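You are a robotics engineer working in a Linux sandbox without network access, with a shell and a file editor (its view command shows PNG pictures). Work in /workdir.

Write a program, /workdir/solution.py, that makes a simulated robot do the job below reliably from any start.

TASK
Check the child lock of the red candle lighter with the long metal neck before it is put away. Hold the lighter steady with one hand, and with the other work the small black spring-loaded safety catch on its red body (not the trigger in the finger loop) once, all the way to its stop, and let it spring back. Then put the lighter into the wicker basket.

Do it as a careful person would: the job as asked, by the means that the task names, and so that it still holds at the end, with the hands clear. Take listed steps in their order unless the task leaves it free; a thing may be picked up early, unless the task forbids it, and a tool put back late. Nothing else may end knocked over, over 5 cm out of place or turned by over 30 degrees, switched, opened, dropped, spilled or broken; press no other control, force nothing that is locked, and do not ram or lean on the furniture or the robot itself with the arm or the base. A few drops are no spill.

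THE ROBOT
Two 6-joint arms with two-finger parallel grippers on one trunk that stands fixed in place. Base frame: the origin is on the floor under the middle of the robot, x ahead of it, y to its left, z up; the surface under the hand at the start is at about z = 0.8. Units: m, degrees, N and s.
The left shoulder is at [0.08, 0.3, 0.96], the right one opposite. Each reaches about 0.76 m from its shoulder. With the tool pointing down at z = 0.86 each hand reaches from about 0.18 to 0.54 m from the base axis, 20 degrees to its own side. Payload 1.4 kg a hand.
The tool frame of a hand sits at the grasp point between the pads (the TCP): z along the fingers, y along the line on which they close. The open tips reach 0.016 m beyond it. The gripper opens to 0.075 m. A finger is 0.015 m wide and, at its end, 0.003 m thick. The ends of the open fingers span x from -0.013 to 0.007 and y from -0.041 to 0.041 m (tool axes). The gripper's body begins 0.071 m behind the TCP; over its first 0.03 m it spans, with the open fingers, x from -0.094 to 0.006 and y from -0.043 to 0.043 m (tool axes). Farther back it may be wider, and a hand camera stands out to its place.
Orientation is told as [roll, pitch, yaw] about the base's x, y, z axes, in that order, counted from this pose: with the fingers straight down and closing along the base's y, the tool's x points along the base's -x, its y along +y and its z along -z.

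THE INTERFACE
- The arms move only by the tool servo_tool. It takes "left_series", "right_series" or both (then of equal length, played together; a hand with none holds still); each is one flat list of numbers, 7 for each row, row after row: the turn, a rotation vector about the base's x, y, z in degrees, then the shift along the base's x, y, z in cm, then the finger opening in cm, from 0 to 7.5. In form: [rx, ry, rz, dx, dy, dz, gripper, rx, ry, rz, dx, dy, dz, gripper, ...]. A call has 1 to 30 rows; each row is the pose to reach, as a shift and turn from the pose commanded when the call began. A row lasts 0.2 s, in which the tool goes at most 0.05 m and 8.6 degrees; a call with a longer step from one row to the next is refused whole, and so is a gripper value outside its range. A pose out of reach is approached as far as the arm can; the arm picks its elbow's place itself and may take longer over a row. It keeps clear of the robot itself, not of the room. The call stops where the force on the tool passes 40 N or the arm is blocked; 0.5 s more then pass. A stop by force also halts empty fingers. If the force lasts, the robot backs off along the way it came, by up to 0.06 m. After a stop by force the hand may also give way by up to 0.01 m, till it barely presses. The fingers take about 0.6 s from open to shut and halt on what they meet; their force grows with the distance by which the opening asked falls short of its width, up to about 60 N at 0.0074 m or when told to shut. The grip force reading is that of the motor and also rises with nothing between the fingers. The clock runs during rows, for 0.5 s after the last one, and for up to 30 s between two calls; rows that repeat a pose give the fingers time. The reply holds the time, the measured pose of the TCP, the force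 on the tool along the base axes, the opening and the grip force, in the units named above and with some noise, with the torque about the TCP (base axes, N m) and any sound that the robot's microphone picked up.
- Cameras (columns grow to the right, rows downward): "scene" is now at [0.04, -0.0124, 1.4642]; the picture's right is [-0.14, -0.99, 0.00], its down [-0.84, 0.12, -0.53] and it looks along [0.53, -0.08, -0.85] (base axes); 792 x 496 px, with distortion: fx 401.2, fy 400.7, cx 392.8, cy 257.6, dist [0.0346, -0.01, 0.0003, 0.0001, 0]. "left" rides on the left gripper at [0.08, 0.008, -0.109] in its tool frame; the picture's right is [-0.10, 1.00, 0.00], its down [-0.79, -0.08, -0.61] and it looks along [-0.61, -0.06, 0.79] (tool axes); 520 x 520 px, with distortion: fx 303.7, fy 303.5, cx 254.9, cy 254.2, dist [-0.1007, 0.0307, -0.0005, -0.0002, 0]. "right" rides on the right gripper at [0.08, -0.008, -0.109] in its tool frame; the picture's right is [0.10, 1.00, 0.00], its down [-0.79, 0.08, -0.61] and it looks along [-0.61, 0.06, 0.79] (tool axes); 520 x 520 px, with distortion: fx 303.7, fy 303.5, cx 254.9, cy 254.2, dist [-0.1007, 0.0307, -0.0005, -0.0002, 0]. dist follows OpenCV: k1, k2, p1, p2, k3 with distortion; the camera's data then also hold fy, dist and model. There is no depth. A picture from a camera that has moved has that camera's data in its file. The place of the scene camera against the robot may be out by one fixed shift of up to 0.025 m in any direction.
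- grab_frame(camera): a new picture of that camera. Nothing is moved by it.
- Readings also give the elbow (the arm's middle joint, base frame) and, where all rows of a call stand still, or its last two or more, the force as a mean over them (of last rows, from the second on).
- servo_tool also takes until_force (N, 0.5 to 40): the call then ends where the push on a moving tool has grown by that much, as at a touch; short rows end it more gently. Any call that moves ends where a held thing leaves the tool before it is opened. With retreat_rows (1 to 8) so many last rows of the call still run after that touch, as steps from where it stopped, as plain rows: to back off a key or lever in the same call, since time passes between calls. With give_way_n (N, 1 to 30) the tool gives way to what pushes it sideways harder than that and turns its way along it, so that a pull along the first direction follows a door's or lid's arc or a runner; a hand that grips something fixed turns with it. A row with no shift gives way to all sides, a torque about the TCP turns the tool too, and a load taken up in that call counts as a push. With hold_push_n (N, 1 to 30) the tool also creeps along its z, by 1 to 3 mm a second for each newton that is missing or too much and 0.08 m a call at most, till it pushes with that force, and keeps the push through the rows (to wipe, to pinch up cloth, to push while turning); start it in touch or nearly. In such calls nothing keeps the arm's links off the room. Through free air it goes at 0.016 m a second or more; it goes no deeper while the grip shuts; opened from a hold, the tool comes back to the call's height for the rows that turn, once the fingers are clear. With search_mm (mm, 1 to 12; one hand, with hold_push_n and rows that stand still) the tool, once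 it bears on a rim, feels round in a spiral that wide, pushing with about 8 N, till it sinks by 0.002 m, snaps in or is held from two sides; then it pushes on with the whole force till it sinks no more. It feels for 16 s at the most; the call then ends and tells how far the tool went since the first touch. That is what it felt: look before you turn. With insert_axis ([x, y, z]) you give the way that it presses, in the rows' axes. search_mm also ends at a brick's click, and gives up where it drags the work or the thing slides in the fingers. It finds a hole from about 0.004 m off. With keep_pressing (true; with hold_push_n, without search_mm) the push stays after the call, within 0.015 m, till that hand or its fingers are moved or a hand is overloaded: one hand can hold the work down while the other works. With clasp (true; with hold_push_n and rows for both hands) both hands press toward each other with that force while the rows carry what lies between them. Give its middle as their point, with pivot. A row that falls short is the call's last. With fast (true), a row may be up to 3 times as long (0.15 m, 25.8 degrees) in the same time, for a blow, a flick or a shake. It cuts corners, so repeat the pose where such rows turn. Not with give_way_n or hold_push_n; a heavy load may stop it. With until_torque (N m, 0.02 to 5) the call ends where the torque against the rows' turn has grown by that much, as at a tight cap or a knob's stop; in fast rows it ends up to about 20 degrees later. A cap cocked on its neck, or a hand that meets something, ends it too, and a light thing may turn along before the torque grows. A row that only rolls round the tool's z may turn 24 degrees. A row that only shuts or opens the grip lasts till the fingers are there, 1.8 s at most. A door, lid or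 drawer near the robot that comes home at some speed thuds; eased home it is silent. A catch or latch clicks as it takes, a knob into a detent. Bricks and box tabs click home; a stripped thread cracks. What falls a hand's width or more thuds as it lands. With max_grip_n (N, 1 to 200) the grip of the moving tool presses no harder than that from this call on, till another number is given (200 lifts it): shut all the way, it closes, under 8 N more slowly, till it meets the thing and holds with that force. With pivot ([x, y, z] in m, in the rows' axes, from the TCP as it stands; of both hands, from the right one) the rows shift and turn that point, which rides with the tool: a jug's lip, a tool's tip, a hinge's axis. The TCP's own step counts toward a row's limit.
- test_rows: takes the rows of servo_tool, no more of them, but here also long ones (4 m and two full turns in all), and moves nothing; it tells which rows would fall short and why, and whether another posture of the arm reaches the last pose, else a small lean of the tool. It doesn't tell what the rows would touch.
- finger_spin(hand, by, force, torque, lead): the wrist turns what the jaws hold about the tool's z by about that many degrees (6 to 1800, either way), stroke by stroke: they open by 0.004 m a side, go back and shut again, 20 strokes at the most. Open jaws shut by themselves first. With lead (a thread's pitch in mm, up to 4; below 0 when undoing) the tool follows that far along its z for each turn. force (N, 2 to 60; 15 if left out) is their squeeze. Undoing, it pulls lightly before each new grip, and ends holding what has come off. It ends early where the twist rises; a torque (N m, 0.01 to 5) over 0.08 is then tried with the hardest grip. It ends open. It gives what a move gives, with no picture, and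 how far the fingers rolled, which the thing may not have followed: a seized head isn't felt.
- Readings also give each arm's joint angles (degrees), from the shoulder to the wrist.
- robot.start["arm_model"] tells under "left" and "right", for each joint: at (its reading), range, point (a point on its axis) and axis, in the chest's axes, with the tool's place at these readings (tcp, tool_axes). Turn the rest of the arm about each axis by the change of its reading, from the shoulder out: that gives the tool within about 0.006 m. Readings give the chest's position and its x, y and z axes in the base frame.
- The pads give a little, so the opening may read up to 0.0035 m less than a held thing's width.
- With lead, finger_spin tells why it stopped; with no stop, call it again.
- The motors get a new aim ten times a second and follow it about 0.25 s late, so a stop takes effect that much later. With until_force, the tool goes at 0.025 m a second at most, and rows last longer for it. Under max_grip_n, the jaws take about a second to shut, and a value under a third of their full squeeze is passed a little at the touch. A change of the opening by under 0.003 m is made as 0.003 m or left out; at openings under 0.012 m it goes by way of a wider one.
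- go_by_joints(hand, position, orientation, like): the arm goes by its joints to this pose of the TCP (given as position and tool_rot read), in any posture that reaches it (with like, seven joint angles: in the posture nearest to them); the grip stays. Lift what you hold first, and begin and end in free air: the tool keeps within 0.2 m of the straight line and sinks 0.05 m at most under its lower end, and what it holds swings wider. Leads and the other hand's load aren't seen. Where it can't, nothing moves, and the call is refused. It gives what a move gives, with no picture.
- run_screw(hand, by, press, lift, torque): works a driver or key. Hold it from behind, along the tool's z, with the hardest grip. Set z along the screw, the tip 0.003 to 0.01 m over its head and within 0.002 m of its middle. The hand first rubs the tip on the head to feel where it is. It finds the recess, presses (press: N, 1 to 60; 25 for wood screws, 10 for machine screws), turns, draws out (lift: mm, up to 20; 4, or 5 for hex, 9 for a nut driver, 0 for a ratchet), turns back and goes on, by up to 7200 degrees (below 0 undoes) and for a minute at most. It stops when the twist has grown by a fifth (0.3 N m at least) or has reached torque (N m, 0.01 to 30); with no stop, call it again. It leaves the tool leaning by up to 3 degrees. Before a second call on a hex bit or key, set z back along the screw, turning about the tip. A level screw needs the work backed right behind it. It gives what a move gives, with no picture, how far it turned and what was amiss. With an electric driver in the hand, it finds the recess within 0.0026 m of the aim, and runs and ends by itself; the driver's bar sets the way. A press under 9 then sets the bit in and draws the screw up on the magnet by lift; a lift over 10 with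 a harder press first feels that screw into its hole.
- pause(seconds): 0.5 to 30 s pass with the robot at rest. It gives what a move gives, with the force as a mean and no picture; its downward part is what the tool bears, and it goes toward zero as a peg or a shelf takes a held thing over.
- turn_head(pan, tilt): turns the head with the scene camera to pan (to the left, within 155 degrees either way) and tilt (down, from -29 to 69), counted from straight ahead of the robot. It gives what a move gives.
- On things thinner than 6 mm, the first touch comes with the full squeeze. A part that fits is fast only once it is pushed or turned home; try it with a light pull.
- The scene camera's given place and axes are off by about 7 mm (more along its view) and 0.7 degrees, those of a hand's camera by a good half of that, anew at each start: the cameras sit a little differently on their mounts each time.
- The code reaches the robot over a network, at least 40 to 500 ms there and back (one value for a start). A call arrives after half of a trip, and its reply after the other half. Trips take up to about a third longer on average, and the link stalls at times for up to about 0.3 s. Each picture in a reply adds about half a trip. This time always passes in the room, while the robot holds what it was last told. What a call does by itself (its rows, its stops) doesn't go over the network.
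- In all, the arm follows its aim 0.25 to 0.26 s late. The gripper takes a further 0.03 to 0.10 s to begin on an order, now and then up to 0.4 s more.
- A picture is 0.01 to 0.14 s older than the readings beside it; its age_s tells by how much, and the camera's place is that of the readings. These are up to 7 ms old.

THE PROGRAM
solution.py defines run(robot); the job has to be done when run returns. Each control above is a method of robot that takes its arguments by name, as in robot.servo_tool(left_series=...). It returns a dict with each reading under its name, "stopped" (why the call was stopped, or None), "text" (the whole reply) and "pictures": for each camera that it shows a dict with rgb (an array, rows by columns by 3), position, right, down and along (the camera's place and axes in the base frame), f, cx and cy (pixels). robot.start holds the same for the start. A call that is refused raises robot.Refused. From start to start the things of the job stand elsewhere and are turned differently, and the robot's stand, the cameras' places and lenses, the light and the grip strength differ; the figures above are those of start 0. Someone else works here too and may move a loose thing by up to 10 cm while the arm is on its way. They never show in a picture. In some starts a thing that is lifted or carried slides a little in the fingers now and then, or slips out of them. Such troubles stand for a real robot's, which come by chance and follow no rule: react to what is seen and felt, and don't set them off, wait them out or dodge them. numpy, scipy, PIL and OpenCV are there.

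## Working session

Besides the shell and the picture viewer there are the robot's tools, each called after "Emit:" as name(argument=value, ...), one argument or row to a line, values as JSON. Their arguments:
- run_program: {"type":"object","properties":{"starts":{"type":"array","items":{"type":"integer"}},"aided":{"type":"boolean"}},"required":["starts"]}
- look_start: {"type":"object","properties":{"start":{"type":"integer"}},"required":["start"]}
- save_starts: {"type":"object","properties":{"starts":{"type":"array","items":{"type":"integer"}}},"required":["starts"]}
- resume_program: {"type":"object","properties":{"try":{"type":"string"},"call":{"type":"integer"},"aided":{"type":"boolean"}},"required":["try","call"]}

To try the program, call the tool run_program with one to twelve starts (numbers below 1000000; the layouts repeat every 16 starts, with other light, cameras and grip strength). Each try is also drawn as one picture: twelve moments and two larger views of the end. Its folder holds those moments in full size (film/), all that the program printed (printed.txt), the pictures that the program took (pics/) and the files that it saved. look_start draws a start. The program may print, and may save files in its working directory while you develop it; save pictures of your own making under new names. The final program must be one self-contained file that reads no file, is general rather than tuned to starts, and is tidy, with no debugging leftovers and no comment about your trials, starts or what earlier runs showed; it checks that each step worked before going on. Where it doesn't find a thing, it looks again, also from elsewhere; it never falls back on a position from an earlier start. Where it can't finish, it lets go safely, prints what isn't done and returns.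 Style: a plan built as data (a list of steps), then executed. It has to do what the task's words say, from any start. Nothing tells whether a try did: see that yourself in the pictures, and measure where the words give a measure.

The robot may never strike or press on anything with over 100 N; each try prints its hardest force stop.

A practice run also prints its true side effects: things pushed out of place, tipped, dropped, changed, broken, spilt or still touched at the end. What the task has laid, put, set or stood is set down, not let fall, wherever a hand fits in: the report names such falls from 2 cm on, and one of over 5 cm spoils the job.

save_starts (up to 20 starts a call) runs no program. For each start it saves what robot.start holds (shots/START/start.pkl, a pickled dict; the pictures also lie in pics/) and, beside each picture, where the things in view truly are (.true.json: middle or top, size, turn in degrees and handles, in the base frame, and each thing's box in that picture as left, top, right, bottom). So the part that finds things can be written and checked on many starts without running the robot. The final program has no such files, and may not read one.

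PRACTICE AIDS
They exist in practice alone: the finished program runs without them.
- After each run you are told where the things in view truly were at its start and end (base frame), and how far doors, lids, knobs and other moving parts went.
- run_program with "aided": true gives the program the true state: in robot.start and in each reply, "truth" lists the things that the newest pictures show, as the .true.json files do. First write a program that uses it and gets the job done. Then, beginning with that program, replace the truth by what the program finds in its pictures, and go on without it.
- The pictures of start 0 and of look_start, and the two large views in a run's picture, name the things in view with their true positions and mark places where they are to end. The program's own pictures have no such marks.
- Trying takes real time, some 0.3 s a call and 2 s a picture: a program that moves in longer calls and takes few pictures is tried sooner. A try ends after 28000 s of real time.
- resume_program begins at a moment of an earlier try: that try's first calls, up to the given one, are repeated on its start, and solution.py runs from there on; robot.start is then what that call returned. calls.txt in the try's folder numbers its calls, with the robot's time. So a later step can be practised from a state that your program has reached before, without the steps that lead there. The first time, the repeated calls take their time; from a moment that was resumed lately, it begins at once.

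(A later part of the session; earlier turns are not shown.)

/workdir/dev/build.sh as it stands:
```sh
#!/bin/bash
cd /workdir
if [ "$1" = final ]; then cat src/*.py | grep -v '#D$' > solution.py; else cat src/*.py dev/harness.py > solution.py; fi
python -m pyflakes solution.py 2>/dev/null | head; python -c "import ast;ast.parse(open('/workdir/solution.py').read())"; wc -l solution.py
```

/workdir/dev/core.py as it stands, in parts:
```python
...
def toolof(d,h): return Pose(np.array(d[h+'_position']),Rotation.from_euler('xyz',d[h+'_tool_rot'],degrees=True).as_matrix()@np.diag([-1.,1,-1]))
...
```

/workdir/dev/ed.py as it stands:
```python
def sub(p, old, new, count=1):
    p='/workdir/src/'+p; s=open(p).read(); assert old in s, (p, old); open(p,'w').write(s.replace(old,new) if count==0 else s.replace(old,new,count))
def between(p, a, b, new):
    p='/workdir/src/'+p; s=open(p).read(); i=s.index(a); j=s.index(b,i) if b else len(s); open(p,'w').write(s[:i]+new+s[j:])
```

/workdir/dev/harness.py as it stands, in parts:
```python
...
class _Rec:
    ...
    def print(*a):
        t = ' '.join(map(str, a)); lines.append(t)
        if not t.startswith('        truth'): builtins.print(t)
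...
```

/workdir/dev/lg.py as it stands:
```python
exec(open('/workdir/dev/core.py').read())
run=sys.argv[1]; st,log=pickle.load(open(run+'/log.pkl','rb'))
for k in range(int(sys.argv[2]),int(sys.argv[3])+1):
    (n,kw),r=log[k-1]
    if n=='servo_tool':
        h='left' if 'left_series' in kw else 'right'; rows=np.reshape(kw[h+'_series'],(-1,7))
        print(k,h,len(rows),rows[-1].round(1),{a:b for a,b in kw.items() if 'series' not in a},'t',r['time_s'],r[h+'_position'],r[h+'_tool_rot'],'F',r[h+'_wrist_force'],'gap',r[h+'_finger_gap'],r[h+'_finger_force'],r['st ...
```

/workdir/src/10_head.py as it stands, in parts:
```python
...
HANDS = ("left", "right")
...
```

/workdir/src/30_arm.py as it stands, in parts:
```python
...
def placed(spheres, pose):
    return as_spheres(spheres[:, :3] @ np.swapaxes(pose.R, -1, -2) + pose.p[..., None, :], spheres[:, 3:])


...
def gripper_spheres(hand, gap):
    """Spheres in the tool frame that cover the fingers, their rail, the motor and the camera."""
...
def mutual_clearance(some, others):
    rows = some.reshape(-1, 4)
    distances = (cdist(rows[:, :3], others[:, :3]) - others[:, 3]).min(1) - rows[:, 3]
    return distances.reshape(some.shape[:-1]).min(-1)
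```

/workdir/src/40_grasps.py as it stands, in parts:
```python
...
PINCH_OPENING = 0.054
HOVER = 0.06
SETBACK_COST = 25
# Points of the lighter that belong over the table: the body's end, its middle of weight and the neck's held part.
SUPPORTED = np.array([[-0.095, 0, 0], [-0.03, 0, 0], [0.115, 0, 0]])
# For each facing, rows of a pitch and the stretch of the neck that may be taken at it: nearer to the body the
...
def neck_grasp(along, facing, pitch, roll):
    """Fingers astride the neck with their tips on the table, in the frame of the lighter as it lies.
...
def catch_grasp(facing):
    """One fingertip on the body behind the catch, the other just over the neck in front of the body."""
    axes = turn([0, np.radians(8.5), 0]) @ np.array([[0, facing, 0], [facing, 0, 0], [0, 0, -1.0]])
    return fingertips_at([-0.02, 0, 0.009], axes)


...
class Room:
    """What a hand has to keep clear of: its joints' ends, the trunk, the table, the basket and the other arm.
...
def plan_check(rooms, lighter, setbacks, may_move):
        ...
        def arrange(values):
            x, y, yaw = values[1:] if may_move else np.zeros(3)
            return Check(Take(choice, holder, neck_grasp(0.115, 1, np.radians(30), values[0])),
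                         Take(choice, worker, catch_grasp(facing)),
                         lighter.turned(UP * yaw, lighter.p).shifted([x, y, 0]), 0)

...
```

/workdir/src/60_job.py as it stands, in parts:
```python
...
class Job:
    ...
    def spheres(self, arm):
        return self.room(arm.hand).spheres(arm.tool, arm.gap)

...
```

Emit:
run_program(
  starts=[81,97,113,80,96,85],
  aided=true,
)

```text
start 81: the program ran to its end; ended at 89 s after 64 calls; force stops 0; side effects: none; picture: runs/022_start81/film.png
truly, at the start (base frame, m): candle lighter middle [0.382, -0.088, 0.81], turned -115.0 degrees; lighter safety button middle [0.415, -0.049, 0.823], slid to -0.0 (shut 0.0, open 0.012); wicker basket middle [0.67, -0.02, 0.865], turned 90.0 degrees; candle snuffer middle [0.452, -0.45, 0.824], turned 0.0 degrees; first table drawer middle [0.504, 0.367, 0.682], slid to 0.0 (shut 0.0, open 0.34); sponge middle [0.62, -0.37, 0.816]; stylus middle [0.643, 0.37, 0.805], turned 8.0 degrees; lighter trigger middle [0.395, -0.038, 0.81], slid to -0.0 (shut 0.0, open 0.008); second table drawer middle [0.504, -0.105, 0.682], slid to 0.0 (shut 0.0, open 0.34); drinking glass middle [0.6, -0.55, 0.855], turned 0.0 degrees; lid middle [0.63, 0.55, 0.848], turned -80.0 degrees; clay mask jar middle [0.63, 0.55, 0.825], turned -80.0 degrees; third table drawer middle [0.504, -0.577, 0.682], slid to 0.0 (shut 0.0, open 0.34); makeup brush middle [0.69, 0.465, 0.816], turned 4.0 degrees; screw-top bubble bath bottle middle [0.79, -0.32, 0.891], turned -90.0 degrees; lid middle [0.79, -0.32, 0.978], turned -90.0 degrees
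truly, at the end (base frame, m): candle lighter middle [0.68, -0.022, 0.818], turned -102.0 degrees; lighter safety button middle [0.703, 0.023, 0.831], slid to -0.0 (shut 0.0, open 0.012); wicker basket middle [0.67, -0.02, 0.865], turned 90.0 degrees; candle snuffer middle [0.452, -0.45, 0.824], turned 0.0 degrees; first table drawer middle [0.504, 0.367, 0.682], slid to 0.0 (shut 0.0, open 0.34); sponge middle [0.62, -0.37, 0.816]; stylus middle [0.643, 0.37, 0.805], turned 8.0 degrees; drinking glass middle [0.6, -0.55, 0.855], turned 0.0 degrees; second table drawer middle [0.504, -0.105, 0.682], slid to 0.0 (shut 0.0, open 0.34); clay mask jar middle [0.63, 0.55, 0.825], turned -80.0 degrees; third table drawer middle [0.504, -0.577, 0.682], slid to 0.0 (shut 0.0, open 0.34); makeup brush middle [0.69, 0.465, 0.816], turned 4.0 degrees
truly, parts that move: lighter safety button slides from 0 (shut) to 12 (open) mm: -0 at the start, -0 to 12 on the way, -0 at the end; first table drawer slides from 0 (shut) to 340 (open) mm: 0 at the start, 0 to 0 on the way, 0 at the end; lighter trigger slides from 0 (shut) to 8 (open) mm: -0 at the start, -0 to -0 on the way, -0 at the end; second table drawer slides from 0 (shut) to 340 (open) mm: 0 at the start, 0 to 0 on the way, 0 at the end; third table drawer slides from 0 (shut) to 340 (open) mm: 0 at the start, 0 to 0 on the way, 0 at the end
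Trouble in 'make room for both hands': the lighter isn't where it was last seen
Done.

start 97: the program ran to its end; ended at 112 s after 74 calls; force stops 0; side effects: none; picture: runs/022_start97/film.png
truly, at the start (base frame, m): candle lighter middle [0.382, -0.088, 0.81], turned -115.0 degrees; lighter safety button middle [0.415, -0.049, 0.823], slid to -0.0 (shut 0.0, open 0.012); wicker basket middle [0.67, -0.02, 0.865], turned 90.0 degrees; candle snuffer middle [0.452, -0.45, 0.824], turned 0.0 degrees; first table drawer middle [0.504, 0.367, 0.682], slid to 0.0 (shut 0.0, open 0.34); sponge middle [0.62, -0.37, 0.816]; stylus middle [0.643, 0.37, 0.805], turned 8.0 degrees; lighter trigger middle [0.395, -0.038, 0.81], slid to -0.0 (shut 0.0, open 0.008); second table drawer middle [0.504, -0.105, 0.682], slid to 0.0 (shut 0.0, open 0.34); drinking glass middle [0.6, -0.55, 0.855], turned 0.0 degrees; lid middle [0.63, 0.55, 0.848], turned -80.0 degrees; clay mask jar middle [0.63, 0.55, 0.825], turned -80.0 degrees; third table drawer middle [0.504, -0.577, 0.682], slid to 0.0 (shut 0.0, open 0.34); makeup brush middle [0.69, 0.465, 0.816], turned 4.0 degrees; screw-top bubble bath bottle middle [0.79, -0.32, 0.891], turned -90.0 degrees; lid middle [0.79, -0.32, 0.978], turned -90.0 degrees
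truly, at the end (base frame, m): candle lighter middle [0.702, -0.017, 0.818], turned -89.0 degrees; lighter safety button middle [0.715, 0.033, 0.831], slid to -0.0 (shut 0.0, open 0.012); wicker basket middle [0.67, -0.02, 0.865], turned 90.0 degrees; candle snuffer middle [0.452, -0.45, 0.824], turned 0.0 degrees; first table drawer middle [0.504, 0.367, 0.682], slid to 0.0 (shut 0.0, open 0.34); sponge middle [0.62, -0.37, 0.816]; stylus middle [0.643, 0.37, 0.805], turned 8.0 degrees; drinking glass middle [0.6, -0.55, 0.855], turned 0.0 degrees; second table drawer middle [0.504, -0.105, 0.682], slid to 0.0 (shut 0.0, open 0.34); clay mask jar middle [0.63, 0.55, 0.825], turned -80.0 degrees; third table drawer middle [0.504, -0.577, 0.682], slid to 0.0 (shut 0.0, open 0.34); makeup brush middle [0.69, 0.465, 0.816], turned 4.0 degrees
truly, parts that move: lighter safety button slides from 0 (shut) to 12 (open) mm: -0 at the start, -0 to 12 on the way, -0 at the end; first table drawer slides from 0 (shut) to 340 (open) mm: 0 at the start, 0 to 0 on the way, 0 at the end; lighter trigger slides from 0 (shut) to 8 (open) mm: -0 at the start, -0 to -0 on the way, -0 at the end; second table drawer slides from 0 (shut) to 340 (open) mm: 0 at the start, 0 to 0 on the way, 0 at the end; third table drawer slides from 0 (shut) to 340 (open) mm: 0 at the start, 0 to 0 on the way, 0 at the end
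Done.

start 113: the program ran to its end; ended at 109 s after 77 calls; force stops 0; side effects: none; picture: runs/022_start113/film.png
truly, at the start (base frame, m): candle lighter middle [0.382, -0.088, 0.81], turned -115.0 degrees; lighter safety button middle [0.415, -0.049, 0.823], slid to -0.0 (shut 0.0, open 0.012); wicker basket middle [0.67, -0.02, 0.865], turned 90.0 degrees; candle snuffer middle [0.452, -0.45, 0.824], turned 0.0 degrees; first table drawer middle [0.504, 0.367, 0.682], slid to 0.0 (shut 0.0, open 0.34); sponge middle [0.62, -0.37, 0.816]; stylus middle [0.643, 0.37, 0.805], turned 8.0 degrees; lighter trigger middle [0.395, -0.038, 0.81], slid to -0.0 (shut 0.0, open 0.008); second table drawer middle [0.504, -0.105, 0.682], slid to 0.0 (shut 0.0, open 0.34); drinking glass middle [0.6, -0.55, 0.855], turned 0.0 degrees; lid middle [0.63, 0.55, 0.848], turned -80.0 degrees; clay mask jar middle [0.63, 0.55, 0.825], turned -80.0 degrees; third table drawer middle [0.504, -0.577, 0.682], slid to 0.0 (shut 0.0, open 0.34); screw-top bubble bath bottle middle [0.79, -0.32, 0.891], turned -90.0 degrees; lid middle [0.79, -0.32, 0.978], turned -90.0 degrees
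truly, at the end (base frame, m): candle lighter middle [0.707, -0.029, 0.818], turned -98.0 degrees; lighter safety button middle [0.727, 0.018, 0.831], slid to -0.0 (shut 0.0, open 0.012); wicker basket middle [0.67, -0.02, 0.865], turned 90.0 degrees; candle snuffer middle [0.452, -0.45, 0.824], turned 0.0 degrees; sponge middle [0.62, -0.37, 0.816]; first table drawer middle [0.504, 0.367, 0.682], slid to 0.0 (shut 0.0, open 0.34); stylus middle [0.643, 0.37, 0.805], turned 8.0 degrees; drinking glass middle [0.6, -0.55, 0.855], turned 0.0 degrees; second table drawer middle [0.504, -0.105, 0.682], slid to 0.0 (shut 0.0, open 0.34); lid middle [0.63, 0.55, 0.848], turned -80.0 degrees; clay mask jar middle [0.63, 0.55, 0.825], turned -80.0 degrees; third table drawer middle [0.504, -0.577, 0.682], slid to 0.0 (shut 0.0, open 0.34); makeup brush middle [0.69, 0.465, 0.816], turned 4.0 degrees
truly, parts that move: lighter safety button slides from 0 (shut) to 12 (open) mm: -0 at the start, -0 to 12 on the way, -0 at the end; first table drawer slides from 0 (shut) to 340 (open) mm: 0 at the start, 0 to 0 on the way, 0 at the end; lighter trigger slides from 0 (shut) to 8 (open) mm: -0 at the start, -0 to -0 on the way, -0 at the end; second table drawer slides from 0 (shut) to 340 (open) mm: 0 at the start, 0 to 0 on the way, 0 at the end; third table drawer slides from 0 (shut) to 340 (open) mm: 0 at the start, 0 to 0 on the way, 0 at the end
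Done.

start 80: the program ran to its end; ended at 87 s after 55 calls; force stops 0; side effects: none; picture: runs/022_start80/film.png
truly, at the start (base frame, m): candle lighter middle [0.341, 0.056, 0.81], turned 101.0 degrees; lighter safety button middle [0.337, 0.006, 0.823], slid to -0.0 (shut 0.0, open 0.012); wicker basket middle [0.67, 0.03, 0.865], turned 90.0 degrees; candle snuffer middle [0.452, -0.4, 0.824], turned 0.0 degrees; sponge middle [0.62, -0.32, 0.816]; first table drawer middle [0.504, 0.417, 0.682], slid to 0.0 (shut 0.0, open 0.34); drinking glass middle [0.6, -0.5, 0.855], turned 0.0 degrees; lighter trigger middle [0.36, 0.009, 0.81], slid to -0.0 (shut 0.0, open 0.008); third table drawer middle [0.504, -0.527, 0.682], slid to 0.0 (shut 0.0, open 0.34); second table drawer middle [0.504, -0.055, 0.682], slid to 0.0 (shut 0.0, open 0.34); clay mask jar middle [0.63, 0.6, 0.825], turned -80.0 degrees; screw-top bubble bath bottle middle [0.79, -0.27, 0.891], turned -90.0 degrees; makeup brush middle [0.69, 0.515, 0.816], turned 4.0 degrees; lid middle [0.79, -0.27, 0.978], turned -90.0 degrees
truly, at the end (base frame, m): candle lighter middle [0.663, 0.017, 0.818], turned -89.0 degrees; lighter safety button middle [0.676, 0.066, 0.831], slid to -0.0 (shut 0.0, open 0.012); wicker basket middle [0.67, 0.03, 0.865], turned 90.0 degrees; candle snuffer middle [0.452, -0.4, 0.824], turned 0.0 degrees; sponge middle [0.62, -0.32, 0.816]; first table drawer middle [0.504, 0.417, 0.682], slid to 0.0 (shut 0.0, open 0.34); drinking glass middle [0.6, -0.5, 0.855], turned 0.0 degrees; stylus middle [0.643, 0.42, 0.805], turned 8.0 degrees; third table drawer middle [0.504, -0.527, 0.682], slid to 0.0 (shut 0.0, open 0.34); second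 table drawer middle [0.504, -0.055, 0.682], slid to 0.0 (shut 0.0, open 0.34); lighter trigger middle [0.653, 0.067, 0.818], slid to -0.0 (shut 0.0, open 0.008); makeup brush middle [0.69, 0.515, 0.816], turned 4.0 degrees
truly, parts that move: lighter safety button slides from 0 (shut) to 12 (open) mm: -0 at the start, -0 to 12 on the way, -0 at the end; first table drawer slides from 0 (shut) to 340 (open) mm: 0 at the start, 0 to 0 on the way, 0 at the end; lighter trigger slides from 0 (shut) to 8 (open) mm: -0 at the start, -0 to -0 on the way, -0 at the end; third table drawer slides from 0 (shut) to 340 (open) mm: 0 at the start, 0 to 0 on the way, 0 at the end; second table drawer slides from 0 (shut) to 340 (open) mm: 0 at the start, 0 to 0 on the way, 0 at the end
Done.

start 96: the program ran to its end; ended at 106 s after 72 calls; force stops 0; side effects: none; picture: runs/022_start96/film.png
truly, at the start (base frame, m): candle lighter middle [0.341, 0.056, 0.81], turned 101.0 degrees; lighter safety button middle [0.337, 0.006, 0.823], slid to -0.0 (shut 0.0, open 0.012); wicker basket middle [0.67, 0.03, 0.865], turned 90.0 degrees; candle snuffer middle [0.452, -0.4, 0.824], turned 0.0 degrees; sponge middle [0.62, -0.32, 0.816]; first table drawer middle [0.504, 0.417, 0.682], slid to 0.0 (shut 0.0, open 0.34); drinking glass middle [0.6, -0.5, 0.855], turned 0.0 degrees; stylus middle [0.643, 0.42, 0.805], turned 8.0 degrees; lighter trigger middle [0.36, 0.009, 0.81], slid to -0.0 (shut 0.0, open 0.008); third table drawer middle [0.504, -0.527, 0.682], slid to 0.0 (shut 0.0, open 0.34); second table drawer middle [0.504, -0.055, 0.682], slid to 0.0 (shut 0.0, open 0.34); lid middle [0.63, 0.6, 0.848], turned -80.0 degrees; clay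 mask jar middle [0.63, 0.6, 0.825], turned -80.0 degrees; screw-top bubble bath bottle middle [0.79, -0.27, 0.891], turned -90.0 degrees; makeup brush middle [0.69, 0.515, 0.816], turned 4.0 degrees; lid middle [0.79, -0.27, 0.978], turned -90.0 degrees
truly, at the end (base frame, m): candle lighter middle [0.699, 0.04, 0.818], turned 95.0 degrees; lighter safety button middle [0.69, -0.01, 0.831], slid to -0.0 (shut 0.0, open 0.012); wicker basket middle [0.67, 0.03, 0.865], turned 90.0 degrees; candle snuffer middle [0.452, -0.4, 0.824], turned 0.0 degrees; sponge middle [0.62, -0.32, 0.816]; first table drawer middle [0.504, 0.417, 0.682], slid to 0.0 (shut 0.0, open 0.34); drinking glass middle [0.6, -0.5, 0.855], turned 0.0 degrees; stylus middle [0.643, 0.42, 0.805], turned 8.0 degrees; third table drawer middle [0.504, -0.527, 0.682], slid to 0.0 (shut 0.0, open 0.34); second table drawer middle [0.504, -0.055, 0.682], slid to 0.0 (shut 0.0, open 0.34); makeup brush middle [0.69, 0.515, 0.816], turned 4.0 degrees
truly, parts that move: lighter safety button slides from 0 (shut) to 12 (open) mm: -0 at the start, -0 to 12 on the way, -0 at the end; first table drawer slides from 0 (shut) to 340 (open) mm: 0 at the start, 0 to 0 on the way, 0 at the end; lighter trigger slides from 0 (shut) to 8 (open) mm: -0 at the start, -0 to -0 on the way, -0 at the end; third table drawer slides from 0 (shut) to 340 (open) mm: 0 at the start, 0 to 0 on the way, 0 at the end; second table drawer slides from 0 (shut) to 340 (open) mm: 0 at the start, 0 to 0 on the way, 0 at the end
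      STOP 42 stopped in row 5 (right hand): the held thing left the tool; the comma
Trouble in 'carry it over the basket': the lighter has slipped out of the fingers
Done.

start 85: the program ran to its end; ended at 253 s after 211 calls; force stops 0; side effects: none; picture: runs/022_start85/film.png
truly, at the start (base frame, m): candle lighter middle [0.409, -0.017, 0.81], turned 91.0 degrees; lighter safety button middle [0.397, -0.066, 0.823], slid to -0.0 (shut 0.0, open 0.012); wicker basket middle [0.59, -0.006, 0.865], turned 92.0 degrees; candle snuffer middle [0.402, -0.45, 0.824], turned 0.0 degrees; sponge middle [0.57, -0.37, 0.816]; first table drawer middle [0.454, 0.367, 0.682], slid to 0.0 (shut 0.0, open 0.34); stylus middle [0.593, 0.37, 0.805], turned 8.0 degrees; lighter trigger middle [0.419, -0.067, 0.81], slid to -0.0 (shut 0.0, open 0.008); second table drawer middle [0.454, -0.105, 0.682], slid to 0.0 (shut 0.0, open 0.34); drinking glass middle [0.55, -0.55, 0.855], turned 0.0 degrees; lid middle [0.58, 0.55, 0.848], turned -80.0 degrees; clay mask jar middle [0.58, 0.55, 0.825], turned -80.0 degrees; makeup brush middle [0.64, 0.465, 0.816], turned 4.0 degrees; screw-top bubble bath bottle middle [0.74, -0.32, 0.891], turned -90.0 degrees; third table drawer middle [0.454, -0.577, 0.682], slid to 0.0 (shut 0.0, open 0.34); lid middle [0.74, -0.32, 0.978], turned -90.0 degrees
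truly, at the end (base frame, m): candle lighter middle [0.636, -0.007, 0.818], turned 97.0 degrees; lighter safety button middle [0.628, -0.057, 0.831], slid to -0.0 (shut 0.0, open 0.012); wicker basket middle [0.59, -0.006, 0.865], turned 91.0 degrees; candle snuffer middle [0.402, -0.45, 0.824], turned 0.0 degrees; sponge middle [0.57, -0.37, 0.816]; first table drawer middle [0.454, 0.367, 0.682], slid to 0.0 (shut 0.0, open 0.34); stylus middle [0.593, 0.37, 0.805], turned 8.0 degrees; drinking glass middle [0.55, -0.55, 0.855], turned 0.0 degrees; second table drawer middle [0.454, -0.105, 0.682], slid to 0.0 (shut 0.0, open 0.34); third table drawer middle [0.454, -0.577, 0.682], slid to 0.0 (shut 0.0, open 0.34); makeup brush middle [0.64, 0.465, 0.816], turned 4.0 degrees; lid middle [0.74, -0.32, 0.978], turned -90.0 degrees; screw-top bubble bath bottle middle [0.74, -0.32, 0.891], turned -90.0 degrees; lighter trigger middle [0.651, -0.056, 0.818], slid to -0.0 (shut 0.0, open 0.008)
truly, parts that move: lighter safety button slides from 0 (shut) to 12 (open) mm: -0 at the start, -0 to 12 on the way, -0 at the end; first table drawer slides from 0 (shut) to 340 (open) mm: 0 at the start, 0 to 0 on the way, 0 at the end; lighter trigger slides from 0 (shut) to 8 (open) mm: -0 at the start, -0 to -0 on the way, -0 at the end; second table drawer slides from 0 (shut) to 340 (open) mm: 0 at the start, 0 to 0 on the way, 0 at the end; third table drawer slides from 0 (shut) to 340 (open) mm: 0 at the start, 0 to 0 on the way, 0 at the end
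Trouble in 'set the fingers at the catch': the fingertips don't get to the catch
Trouble in 'set the fingers at the catch': the fingertips don't get to the catch
Done.
```

```bash
cd /workdir && grep -v "with room\|==\|unmoved\|shows" runs/022_start85/dbg.txt | cut -c1-150 | head -48
```

```text
        truth 1 -0.0 -0.0 [0.409, -0.017, 0.81] 91.0 0
[1] survey lighter [ 0.382 -0.031  0.81 ] 91.1 up 1 basket [ 0.577 -0.004  0.8  ] 91.9 edge 0.233
[1] check ('check', 'left', 1) slack -20
[1] shift ('shift', 'left', 1) [-57.2  -1.9   0. ] 0.0
[4] first sight left q 0.81 error [-15.7  10.4  -0.3] shift [-15.7  10.4  -0.3] twist [-0.044  0.076  1.16 ]
        truth 5 -0.0 None [0.409, -0.017, 0.81] 91.0 0
[5] room [ 32.9  29.5 162.2]
        truth 7 -0.0 -0.0 [0.409, -0.017, 0.81] 91.0 0
[7] sight left q 0.68 offset [-1.221  0.04  -1.153] twist [0.918 0.246 1.066] tip [32.  -0.8  9.3]
[9] sight left q 0.68 offset [-0.1 -2.9 -2. ] twist [0.728 0.197 1.293] tip [44.6  1.2  0.9]
[11] sight left q 0.66 offset [-1.4  2.4  1.3] twist [2.3 1.2 0.8] tip [39.2 -1.7  3.3]
[13] touch [-1.5 -3.1  6.4] strain 24 F [3.1, -2.5, 6.4]
[18] bear down 0.015 strain 14 [3.5, -2.4, 3.5]
        truth 23 -0.0 -0.0 [0.353, -0.02, 0.81] 92.0 0
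[23] survey lighter [ 0.326 -0.035  0.81 ] 92.0 up 1 basket [ 0.576 -0.004  0.8  ] 92.0 edge 0.234
[23] check ('check', 'left', 1) slack 24
[25] first sight left q 0.87 error [-2.1  2.3 -1.9] shift [-15.   13.2  -0.3] twist [-0.8  1.8  0.8]
[25] room [120.4  77.1 309.1]
[29] touch [-0.8  0.8  3.4] strain 21 F [-7.9, 6.4, 18.1]
[34] first sight right q 0.97 error [-14.8  -8.    1.1] shift [-14.8  -8.    1.1] twist [ 0.5  2.4 -2. ]
[34] room [41.9 30.4 22.7]
[40] touch [ 0.1 -1.2 21.4] strain 0 lean [ 0.264  0.455 -0.602] F [-3.6, -3.8, 0.0]
[42] touch [ 0.2 -1.2 21.3] strain 0 lean [ 0.204  0.642 -0.659] F [-2.8, -3.0, 0.0]
[44] touch [ 0.4 -1.4 21.3] strain 0 lean [ 0.28   0.65  -0.711] F [-2.7, -2.8, -0.2]
[48] touch [ 0.6  0.1 15.3] strain 0 lean [ 0.335  0.422 -0.019] F [3.2, 2.7, 0.7]
[50] touch [ 0.6  0.2 15.4] strain 0 lean [ 0.38   0.423 -0.053] F [2.3, 2.7, -0.1]
[52] touch [ 0.6  0.3 15.3] strain 0 lean [ 0.341  0.389 -0.026] F [2.6, 1.6, -0.2]
[56] touch [ 0.8 -0.6 10.7] strain 17 lean [-0.447  0.021  0.208] F [0.3, 0.7, 0.9]
[58] touch [ 0.8 -0.4 10.8] strain 0 lean [-0.222 -0.264  0.369] F [1.1, 2.0, -0.1]
[60] touch [ 0.7 -0.2 10.9] strain 0 lean [-0.408 -0.314  0.447] F [2.0, 0.7, 0.1]
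[66] touch [ 2.9 -2.8  6.1] strain 13 lean [-1.109 -0.757 -0.112] F [1.2, 0.6, 1.4]
[68] touch [ 2.8 -2.8  6.1] strain 0 lean [-0.981 -0.721 -0.128] F [0.0, 1.4, 1.4]
[70] touch [ 2.9 -2.8  6. ] strain 0 lean [-1.001 -0.746 -0.062] F [-1.3, -1.9, 1.7]
Trouble in 'set the fingers at the catch': the fingertips don't get to the catch
[73] bear down 0.015 strain 15 [-4.6, 4.5, 11.7]
[78] survey lighter [ 0.328 -0.035  0.81 ] 92.9 up 1 basket [ 0.575 -0.004  0.8  ] 91.9 edge 0.232
[78] check ('check', 'left', 1) slack 24
[80] first sight left q 0.87 error [ 2.4 -4.2 -1.7] shift [-14.7  12.   -0.5] twist [-0.8  2.2  0.8]
[80] room [120.1  77.3 316.4]
[84] touch [-0.4 -0.3  4.3] strain 22 F [-5.4, 4.8, 13.7]
        truth 89 -0.0 -0.0 [0.356, -0.02, 0.811] 93.0 0
[89] first sight right q 0.98 error [ 0.033 -0.457  0.925] shift [-14.2  -7.9   0.6] twist [ 0.2  3.  -2.5]
[89] room [44.  28.  23.1]
[93] touch [-0.6 -1.9 19.6] strain 0 lean [ 0.154 -0.058 -0.178] F [-2.4, -2.3, 1.0]
[95] touch [-0.6 -1.9 19.7] strain 0 lean [ 0.22  -0.142 -0.226] F [-1.9, -2.1, 0.6]
[97] touch [-0.6 -1.8 19.6] strain 0 lean [ 0.109 -0.144 -0.147] F [-2.3, -2.9, 0.5]
[101] touch [-0.5 -1.8 19.6] strain 0 lean [ 0.088 -0.14  -0.137] F [-1.6, -3.0, 0.7]
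[103] touch [-0.4 -1.7 19.6] strain 0 lean [ 0.03  -0.148 -0.129] F [-1.9, -1.8, 0.4]
```

```bash
cd /workdir && python dev/lg.py runs/022_start85 35 60 | cut -c1-200; python - <<'E'
exec(open('/workdir/dev/core.py').read())
st,log=pickle.load(open('runs/022_start85/log.pkl','rb'))
for k in (39,41):
    r=log[k-1][1]; print([l for l in r['text'].split('\n') if not l.startswith(('left_','right_','chest','time','head','{','truth'))][:4])
E
grep -v "with room\|==\|unmoved\|shows" runs/022_start85/dbg.txt | cut -c1-150 | tail -32 | head -14
```

```text
35 right 3 [-1.  -2.2  2.6  2.   3.3 -4.2  5.4] {} t 55.7 [0.3425, -0.0467, 0.8569] [-9.2, -2.1, 4.8] F [-6.3, -6.6, -0.6] gap 0.0539 0.0 
37 right 2 [ 0.4 -0.6  0.7 -0.   0.3 -0.   5.4] {} t 57.1 [0.3435, -0.0435, 0.8565] [-8.9, -2.5, 5.1] F [-3.5, -3.1, 0.9] gap 0.0539 0.0 
39 right 7 [ 0.3 -0.3  0.5 -0.1  0.  -2.9  5.4] {} t 58.3 [0.3435, -0.0434, 0.8565] [-8.9, -2.5, 5.1] F [-3.6, -3.8, 0.0] gap 0.0539 0.0 
41 right 8 [ 0.4 -0.2  0.6 -0.1 -0.  -3.5  5.4] {} t 59.5 [0.3435, -0.0434, 0.8565] [-8.9, -2.5, 5.1] F [-2.8, -3.0, 0.0] gap 0.0539 0.1 
43 right 9 [ 0.6 -0.1  0.7 -0.1 -0.  -4.2  5.4] {} t 60.7 [0.3436, -0.0433, 0.8565] [-8.9, -2.5, 5.1] F [-2.7, -2.8, -0.2] gap 0.0539 0.0 
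45 right 2 [ 0.6 -0.2  0.7 -0.1 -0.1  0.1  5.4] {} t 62.1 [0.3427, -0.0427, 0.8522] [-8.8, -2.7, 5.7] F [2.9, 2.6, 0.4] gap 0.0539 0.1 
47 right 6 [ 0.4 -0.1  0.  -0.  -0.1 -2.3  5.4] {} t 63.3 [0.3423, -0.0429, 0.8509] [-8.8, -2.6, 5.7] F [3.2, 2.7, 0.7] gap 0.0539 0.0 
49 right 7 [ 0.5 -0.3  0.   0.  -0.1 -2.9  5.4] {} t 64.5 [0.3422, -0.0429, 0.8509] [-8.8, -2.6, 5.7] F [2.3, 2.7, -0.1] gap 0.0539 0.1 
51 right 8 [ 0.5 -0.3  0.1  0.  -0.1 -3.6  5.4] {} t 65.7 [0.3421, -0.0429, 0.8509] [-8.8, -2.6, 5.7] F [2.6, 1.6, -0.2] gap 0.0539 0.1 
53 right 2 [ 0.4 -0.3  0.   0.  -0.1  0.7  5.4] {} t 67.1 [0.3425, -0.0431, 0.8543] [-8.5, -2.9, 6.0] F [3.8, 2.0, -1.7] gap 0.0539 0.0 
55 right 6 [ 0.3 -0.  -0.2 -0.  -0.1 -2.5  5.4] {} t 68.7 [0.3435, -0.0433, 0.8464] [-8.2, -3.4, 5.8] F [0.3, 0.7, 0.9] gap 0.0539 0.3 
57 right 4 [-0.   0.4 -0.2 -0.  -0.1 -0.8  5.4] {} t 69.8 [0.3433, -0.0432, 0.8464] [-8.2, -3.4, 5.9] F [1.1, 2.0, -0.1] gap 0.0539 0.1 
59 right 7 [-0.3  0.2 -0.4 -0.  -0.1 -3.2  5.4] {} t 71.0 [0.3432, -0.0432, 0.8464] [-8.2, -3.4, 5.9] F [2.0, 0.7, 0.1] gap 0.0539 0.2 
['right hand out of reach, approached as far as the arm can: row 1 (row 1: the arm would meet the other arm; short by 0.006 m and 0.0 degrees)', "right joints allow a turn about the tool's z of: [80.0, 0.0]"]
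['right hand out of reach, approached as far as the arm can: row 1 (row 1: the arm would meet the other arm; short by 0.006 m and 0.0 degrees)', "right joints allow a turn about the tool's z of: [80.0, 0.0]"]
[156] touch [ 1.2 -0.5 14.8] strain 0 lean [ 0.011  0.06  -0.045] F [2.4, 2.1, 0.1]
[158] touch [ 0.8 -0.5 14.9] strain 0 lean [ 0.22   0.013 -0.052] F [1.0, 1.1, 0.1]
[160] touch [ 0.6 -0.5 14.9] strain 0 lean [ 0.178 -0.026 -0.036] F [1.7, 1.4, 1.4]
[164] touch [ 0.4 -1.3 13.8] strain 0 lean [-0.231 -0.098 -0.096] F [1.4, 1.9, 0.8]
[166] touch [ 0.9 -1.  13.5] strain 0 lean [-0.13   0.076 -0.129] F [1.3, 0.7, -0.9]
[168] touch [ 1.  -0.8 13.6] strain 0 lean [-0.2    0.11  -0.135] F [1.7, 1.5, 2.0]
[172] touch [ 1.7 -1.   0.1] strain 7 lean [-0.686 -0.599  0.222] F [-1.4, -1.2, -0.5]
        truth 176 0.012 -0.0 [0.358, -0.02, 0.811] 93.0 0
[176] catch 12.4 q 0.95 gap 0.0275 grip 38.5 tip [-13.5  -0.8   9.6]
        truth 178 -0.0 -0.0 [0.358, -0.02, 0.811] 93.0 0
[178] catch 0.4 q 0.94 gap 0.0543 grip 0.1 tip [-21.4  -1.4   9.8]
[184] survey lighter [ 0.331 -0.035  0.81 ] 93.5 up 1 basket [ 0.576 -0.004  0.8  ] 91.9 edge 0.234
[184] carry ('carry', 'right', -1, 0) [21.7  0.2  5.6] [ 0.104 -0.036 -0.994]
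[186] first sight right q 0.94 error [-0.8 -5.4 -3.6] shift [-14.7 -12.8  -4.6] twist [-0.7  2.5 -2.6]
```

```bash
cd /workdir && cat > dev/t11.py <<'E'
# mutual clearance by the readings at the moment of the pinch
exec(open('/workdir/dev/core.py').read())
out=[]
for run in sorted(glob.glob(sys.argv[1])):
    try: st,log=pickle.load(open(run+'/log.pkl','rb'))
    except Exception: continue
    meet=sum('other arm' in r['text'] for _,r in log)
    for (n,kw),r in log:
        if kw.get('max_grip_n')==28:
            S=[Room(h,np.zeros(3),np.zeros(3),None,0).spheres(toolof(r,h),max(r[h+'_finger_gap'],0.054*(r[h+'_finger_gap']>0.015))) for h in HANDS]
            out.append('%.0f%s'%(1000*mutual_clearance(*S),'!'*(meet>0))); break
print(' '.join(out))
for along in (0.115,0.122):
  for p in (30,33,36,40):
    H=placed(gripper_spheres('left',0.008),neck_grasp(along,1,np.radians(p),0)); P=placed(gripper_spheres('right',0.054),catch_grasp(1))
    print(along,p,'mutual %.0f'%(1000*mutual_clearance(H,P)),'camera over table %.0f'%(1000*((H[9:11,2]-H[9:11,3]).min()+0.0105)))
E
python dev/t11.py 'runs/0[12][0-9]_*'
```

```text
8 -5 20 14 9 6 17 10! 9 17 11 2! 16 11 1 13 16 12 9 1 11 19 18 13 7 15 17 -3 13 11 10 9 5 3 6 19 11 14 0 15! 8 6 11 8 -1! 8 6
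0.115 30 mutual 24 camera over table 54
0.115 33 mutual 30 camera over table 47
0.115 36 mutual 36 camera over table 40
0.115 40 mutual 44 camera over table 30
0.122 30 mutual 30 camera over table 54
0.122 33 mutual 36 camera over table 47
0.122 36 mutual 42 camera over table 40
0.122 40 mutual 50 camera over table 30
```

```bash
cd /workdir && python - <<'E'
exec(open('/workdir/dev/ed.py').read())
sub('40_grasps.py','neck_grasp(0.115, 1, np.radians(30), values[0])','neck_grasp(HOLD_PLACE, 1, HOLD_PITCH, values[0])')
sub('40_grasps.py','[0.115, 0, 0]])','[HOLD_PLACE, 0, 0]])')
sub('40_grasps.py','''HOVER = 0.06
''','''HOVER = 0.06
# The steadying hand takes the neck near its tip and leans away, which leaves the other one room at the catch.
HOLD_PLACE, HOLD_PITCH = 0.122, np.radians(35)
''')
E
OMP_NUM_THREADS=1 python dev/p5.py 0 | cut -c1-150 | grep -v "^   carry" | sed -E 's/\| \(.carry.*//' | paste - - | cut -c1-200; dev/build.sh
```

```text
0 left slack 26 	   hold n15 z0.92 [68, 126, 58, 122, 343] 0.1s pinch n12 z0.93 [23, 82, 74, 80, 72] 0.2s
1 left slack -75 -> right 33 move [-34.  51.] 0 by ('shift', 'right', 1) x36 z[ 0.  0. -1.] 	   hold n13 z0.92 [70, 121, 58, 112, 320] 0.1s pinch n13 z0.93 [8, 91, 74, 49, 72] 0.4s
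2 left slack -10 -> left 34 move [-42.   0.] -5 by ('shift', 'left', 1) x36 z[ 0.  0. -1.] 	   hold n15 z0.92 [69, 98, 58, 40, 275] 0.7s pinch n9 z0.93 [51, 98, 74, 38, 72] 0.7s
3 left slack 40 	   hold n16 z0.92 [68, 84, 58, 40, 241] 0.7s pinch n8 z0.93 [60, 107, 74, 40, 72] 0.5s
4 right slack 10 -> right 33 move [-17.   2.] 29 by ('shift', 'left', -1) x21 z[ 0.  0. -1.] 	   hold n11 z0.92 [73, 116, 58, 66, 343] 0.1s pinch n14 z0.94 [9, 73, 74, 27, 72] 0.5s
5 left slack -20 -> left 30 move [-81.  12.] -21 by ('shift', 'left', 1) x36 z[-0.   -0.01 -1.  ] 	   hold n20 z0.93 [64, 113, 57, 40, 276] 0.4s pinch n27 z0.93 [29, 60, 74, 62, 72] 0.1s
6 left slack 27 	   hold n19 z0.93 [64, 100, 58, 40, 214] 0.7s pinch n7 z0.93 [54, 120, 74, 61, 72] 0.1s
7 right slack 40 	   hold n20 z0.93 [63, 85, 58, 41, 166] 0.1s pinch n6 z0.92 [61, 123, 74, 94, 72] 0.1s
8 left slack -20 -> left 34 move [-20. -40.] 21 by ('shift', 'left', 1) x36 z[ 0.  0. -1.] 	   hold n20 z0.93 [62, 134, 58, 76, 373] 0.1s pinch n14 z0.93 [18, 69, 74, 40, 72] 0.9s
9 right slack 4 -> right 34 move [-25.   6.] 5 by ('shift', 'left', -1) x21 z[ 0.  0. -1.] 	   hold n16 z0.92 [66, 80, 58, 40, 206] 0.3s pinch n7 z0.93 [60, 120, 74, 35, 72] 0.4s
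10 left slack 27 	   hold n14 z0.92 [69, 103, 58, 58, 246] 0.0s pinch n9 z0.93 [44, 113, 74, 30, 72] 0.6s
11 right slack 36 	   hold n16 z0.92 [67, 104, 58, 60, 291] 0.1s pinch n10 z0.93 [51, 77, 74, 70, 72] 0.1s
12 right slack 31 	   hold n18 z0.93 [63, 118, 58, 52, 256] 0.1s pinch n9 z0.93 [31, 118, 74, 54, 72] 0.1s
13 right slack 40 	   hold n14 z0.92 [69, 117, 58, 71, 314] 0.1s pinch n11 z0.93 [27, 90, 74, 40, 72] 0.5s
14 left slack -5 -> left 34 move [-36.  -1.] -6 by ('shift', 'right', -1) x21 z[ 0.  0. -1.] 	   hold n16 z0.93 [67, 66, 53, 40, 245] 0.5s pinch n9 z0.93 [61, 55, 74, 40, 72] 0.4s
15 left slack 9 -> left 34 move [24.  0.] 4 by ('shift', 'right', -1) x21 z[ 0.  0. -1.] 	   hold n19 z0.93 [65, 86, 58, 40, 239] 0.7s pinch n9 z0.93 [60, 36, 74, 40, 72] 0.9s
1547 solution.py
```

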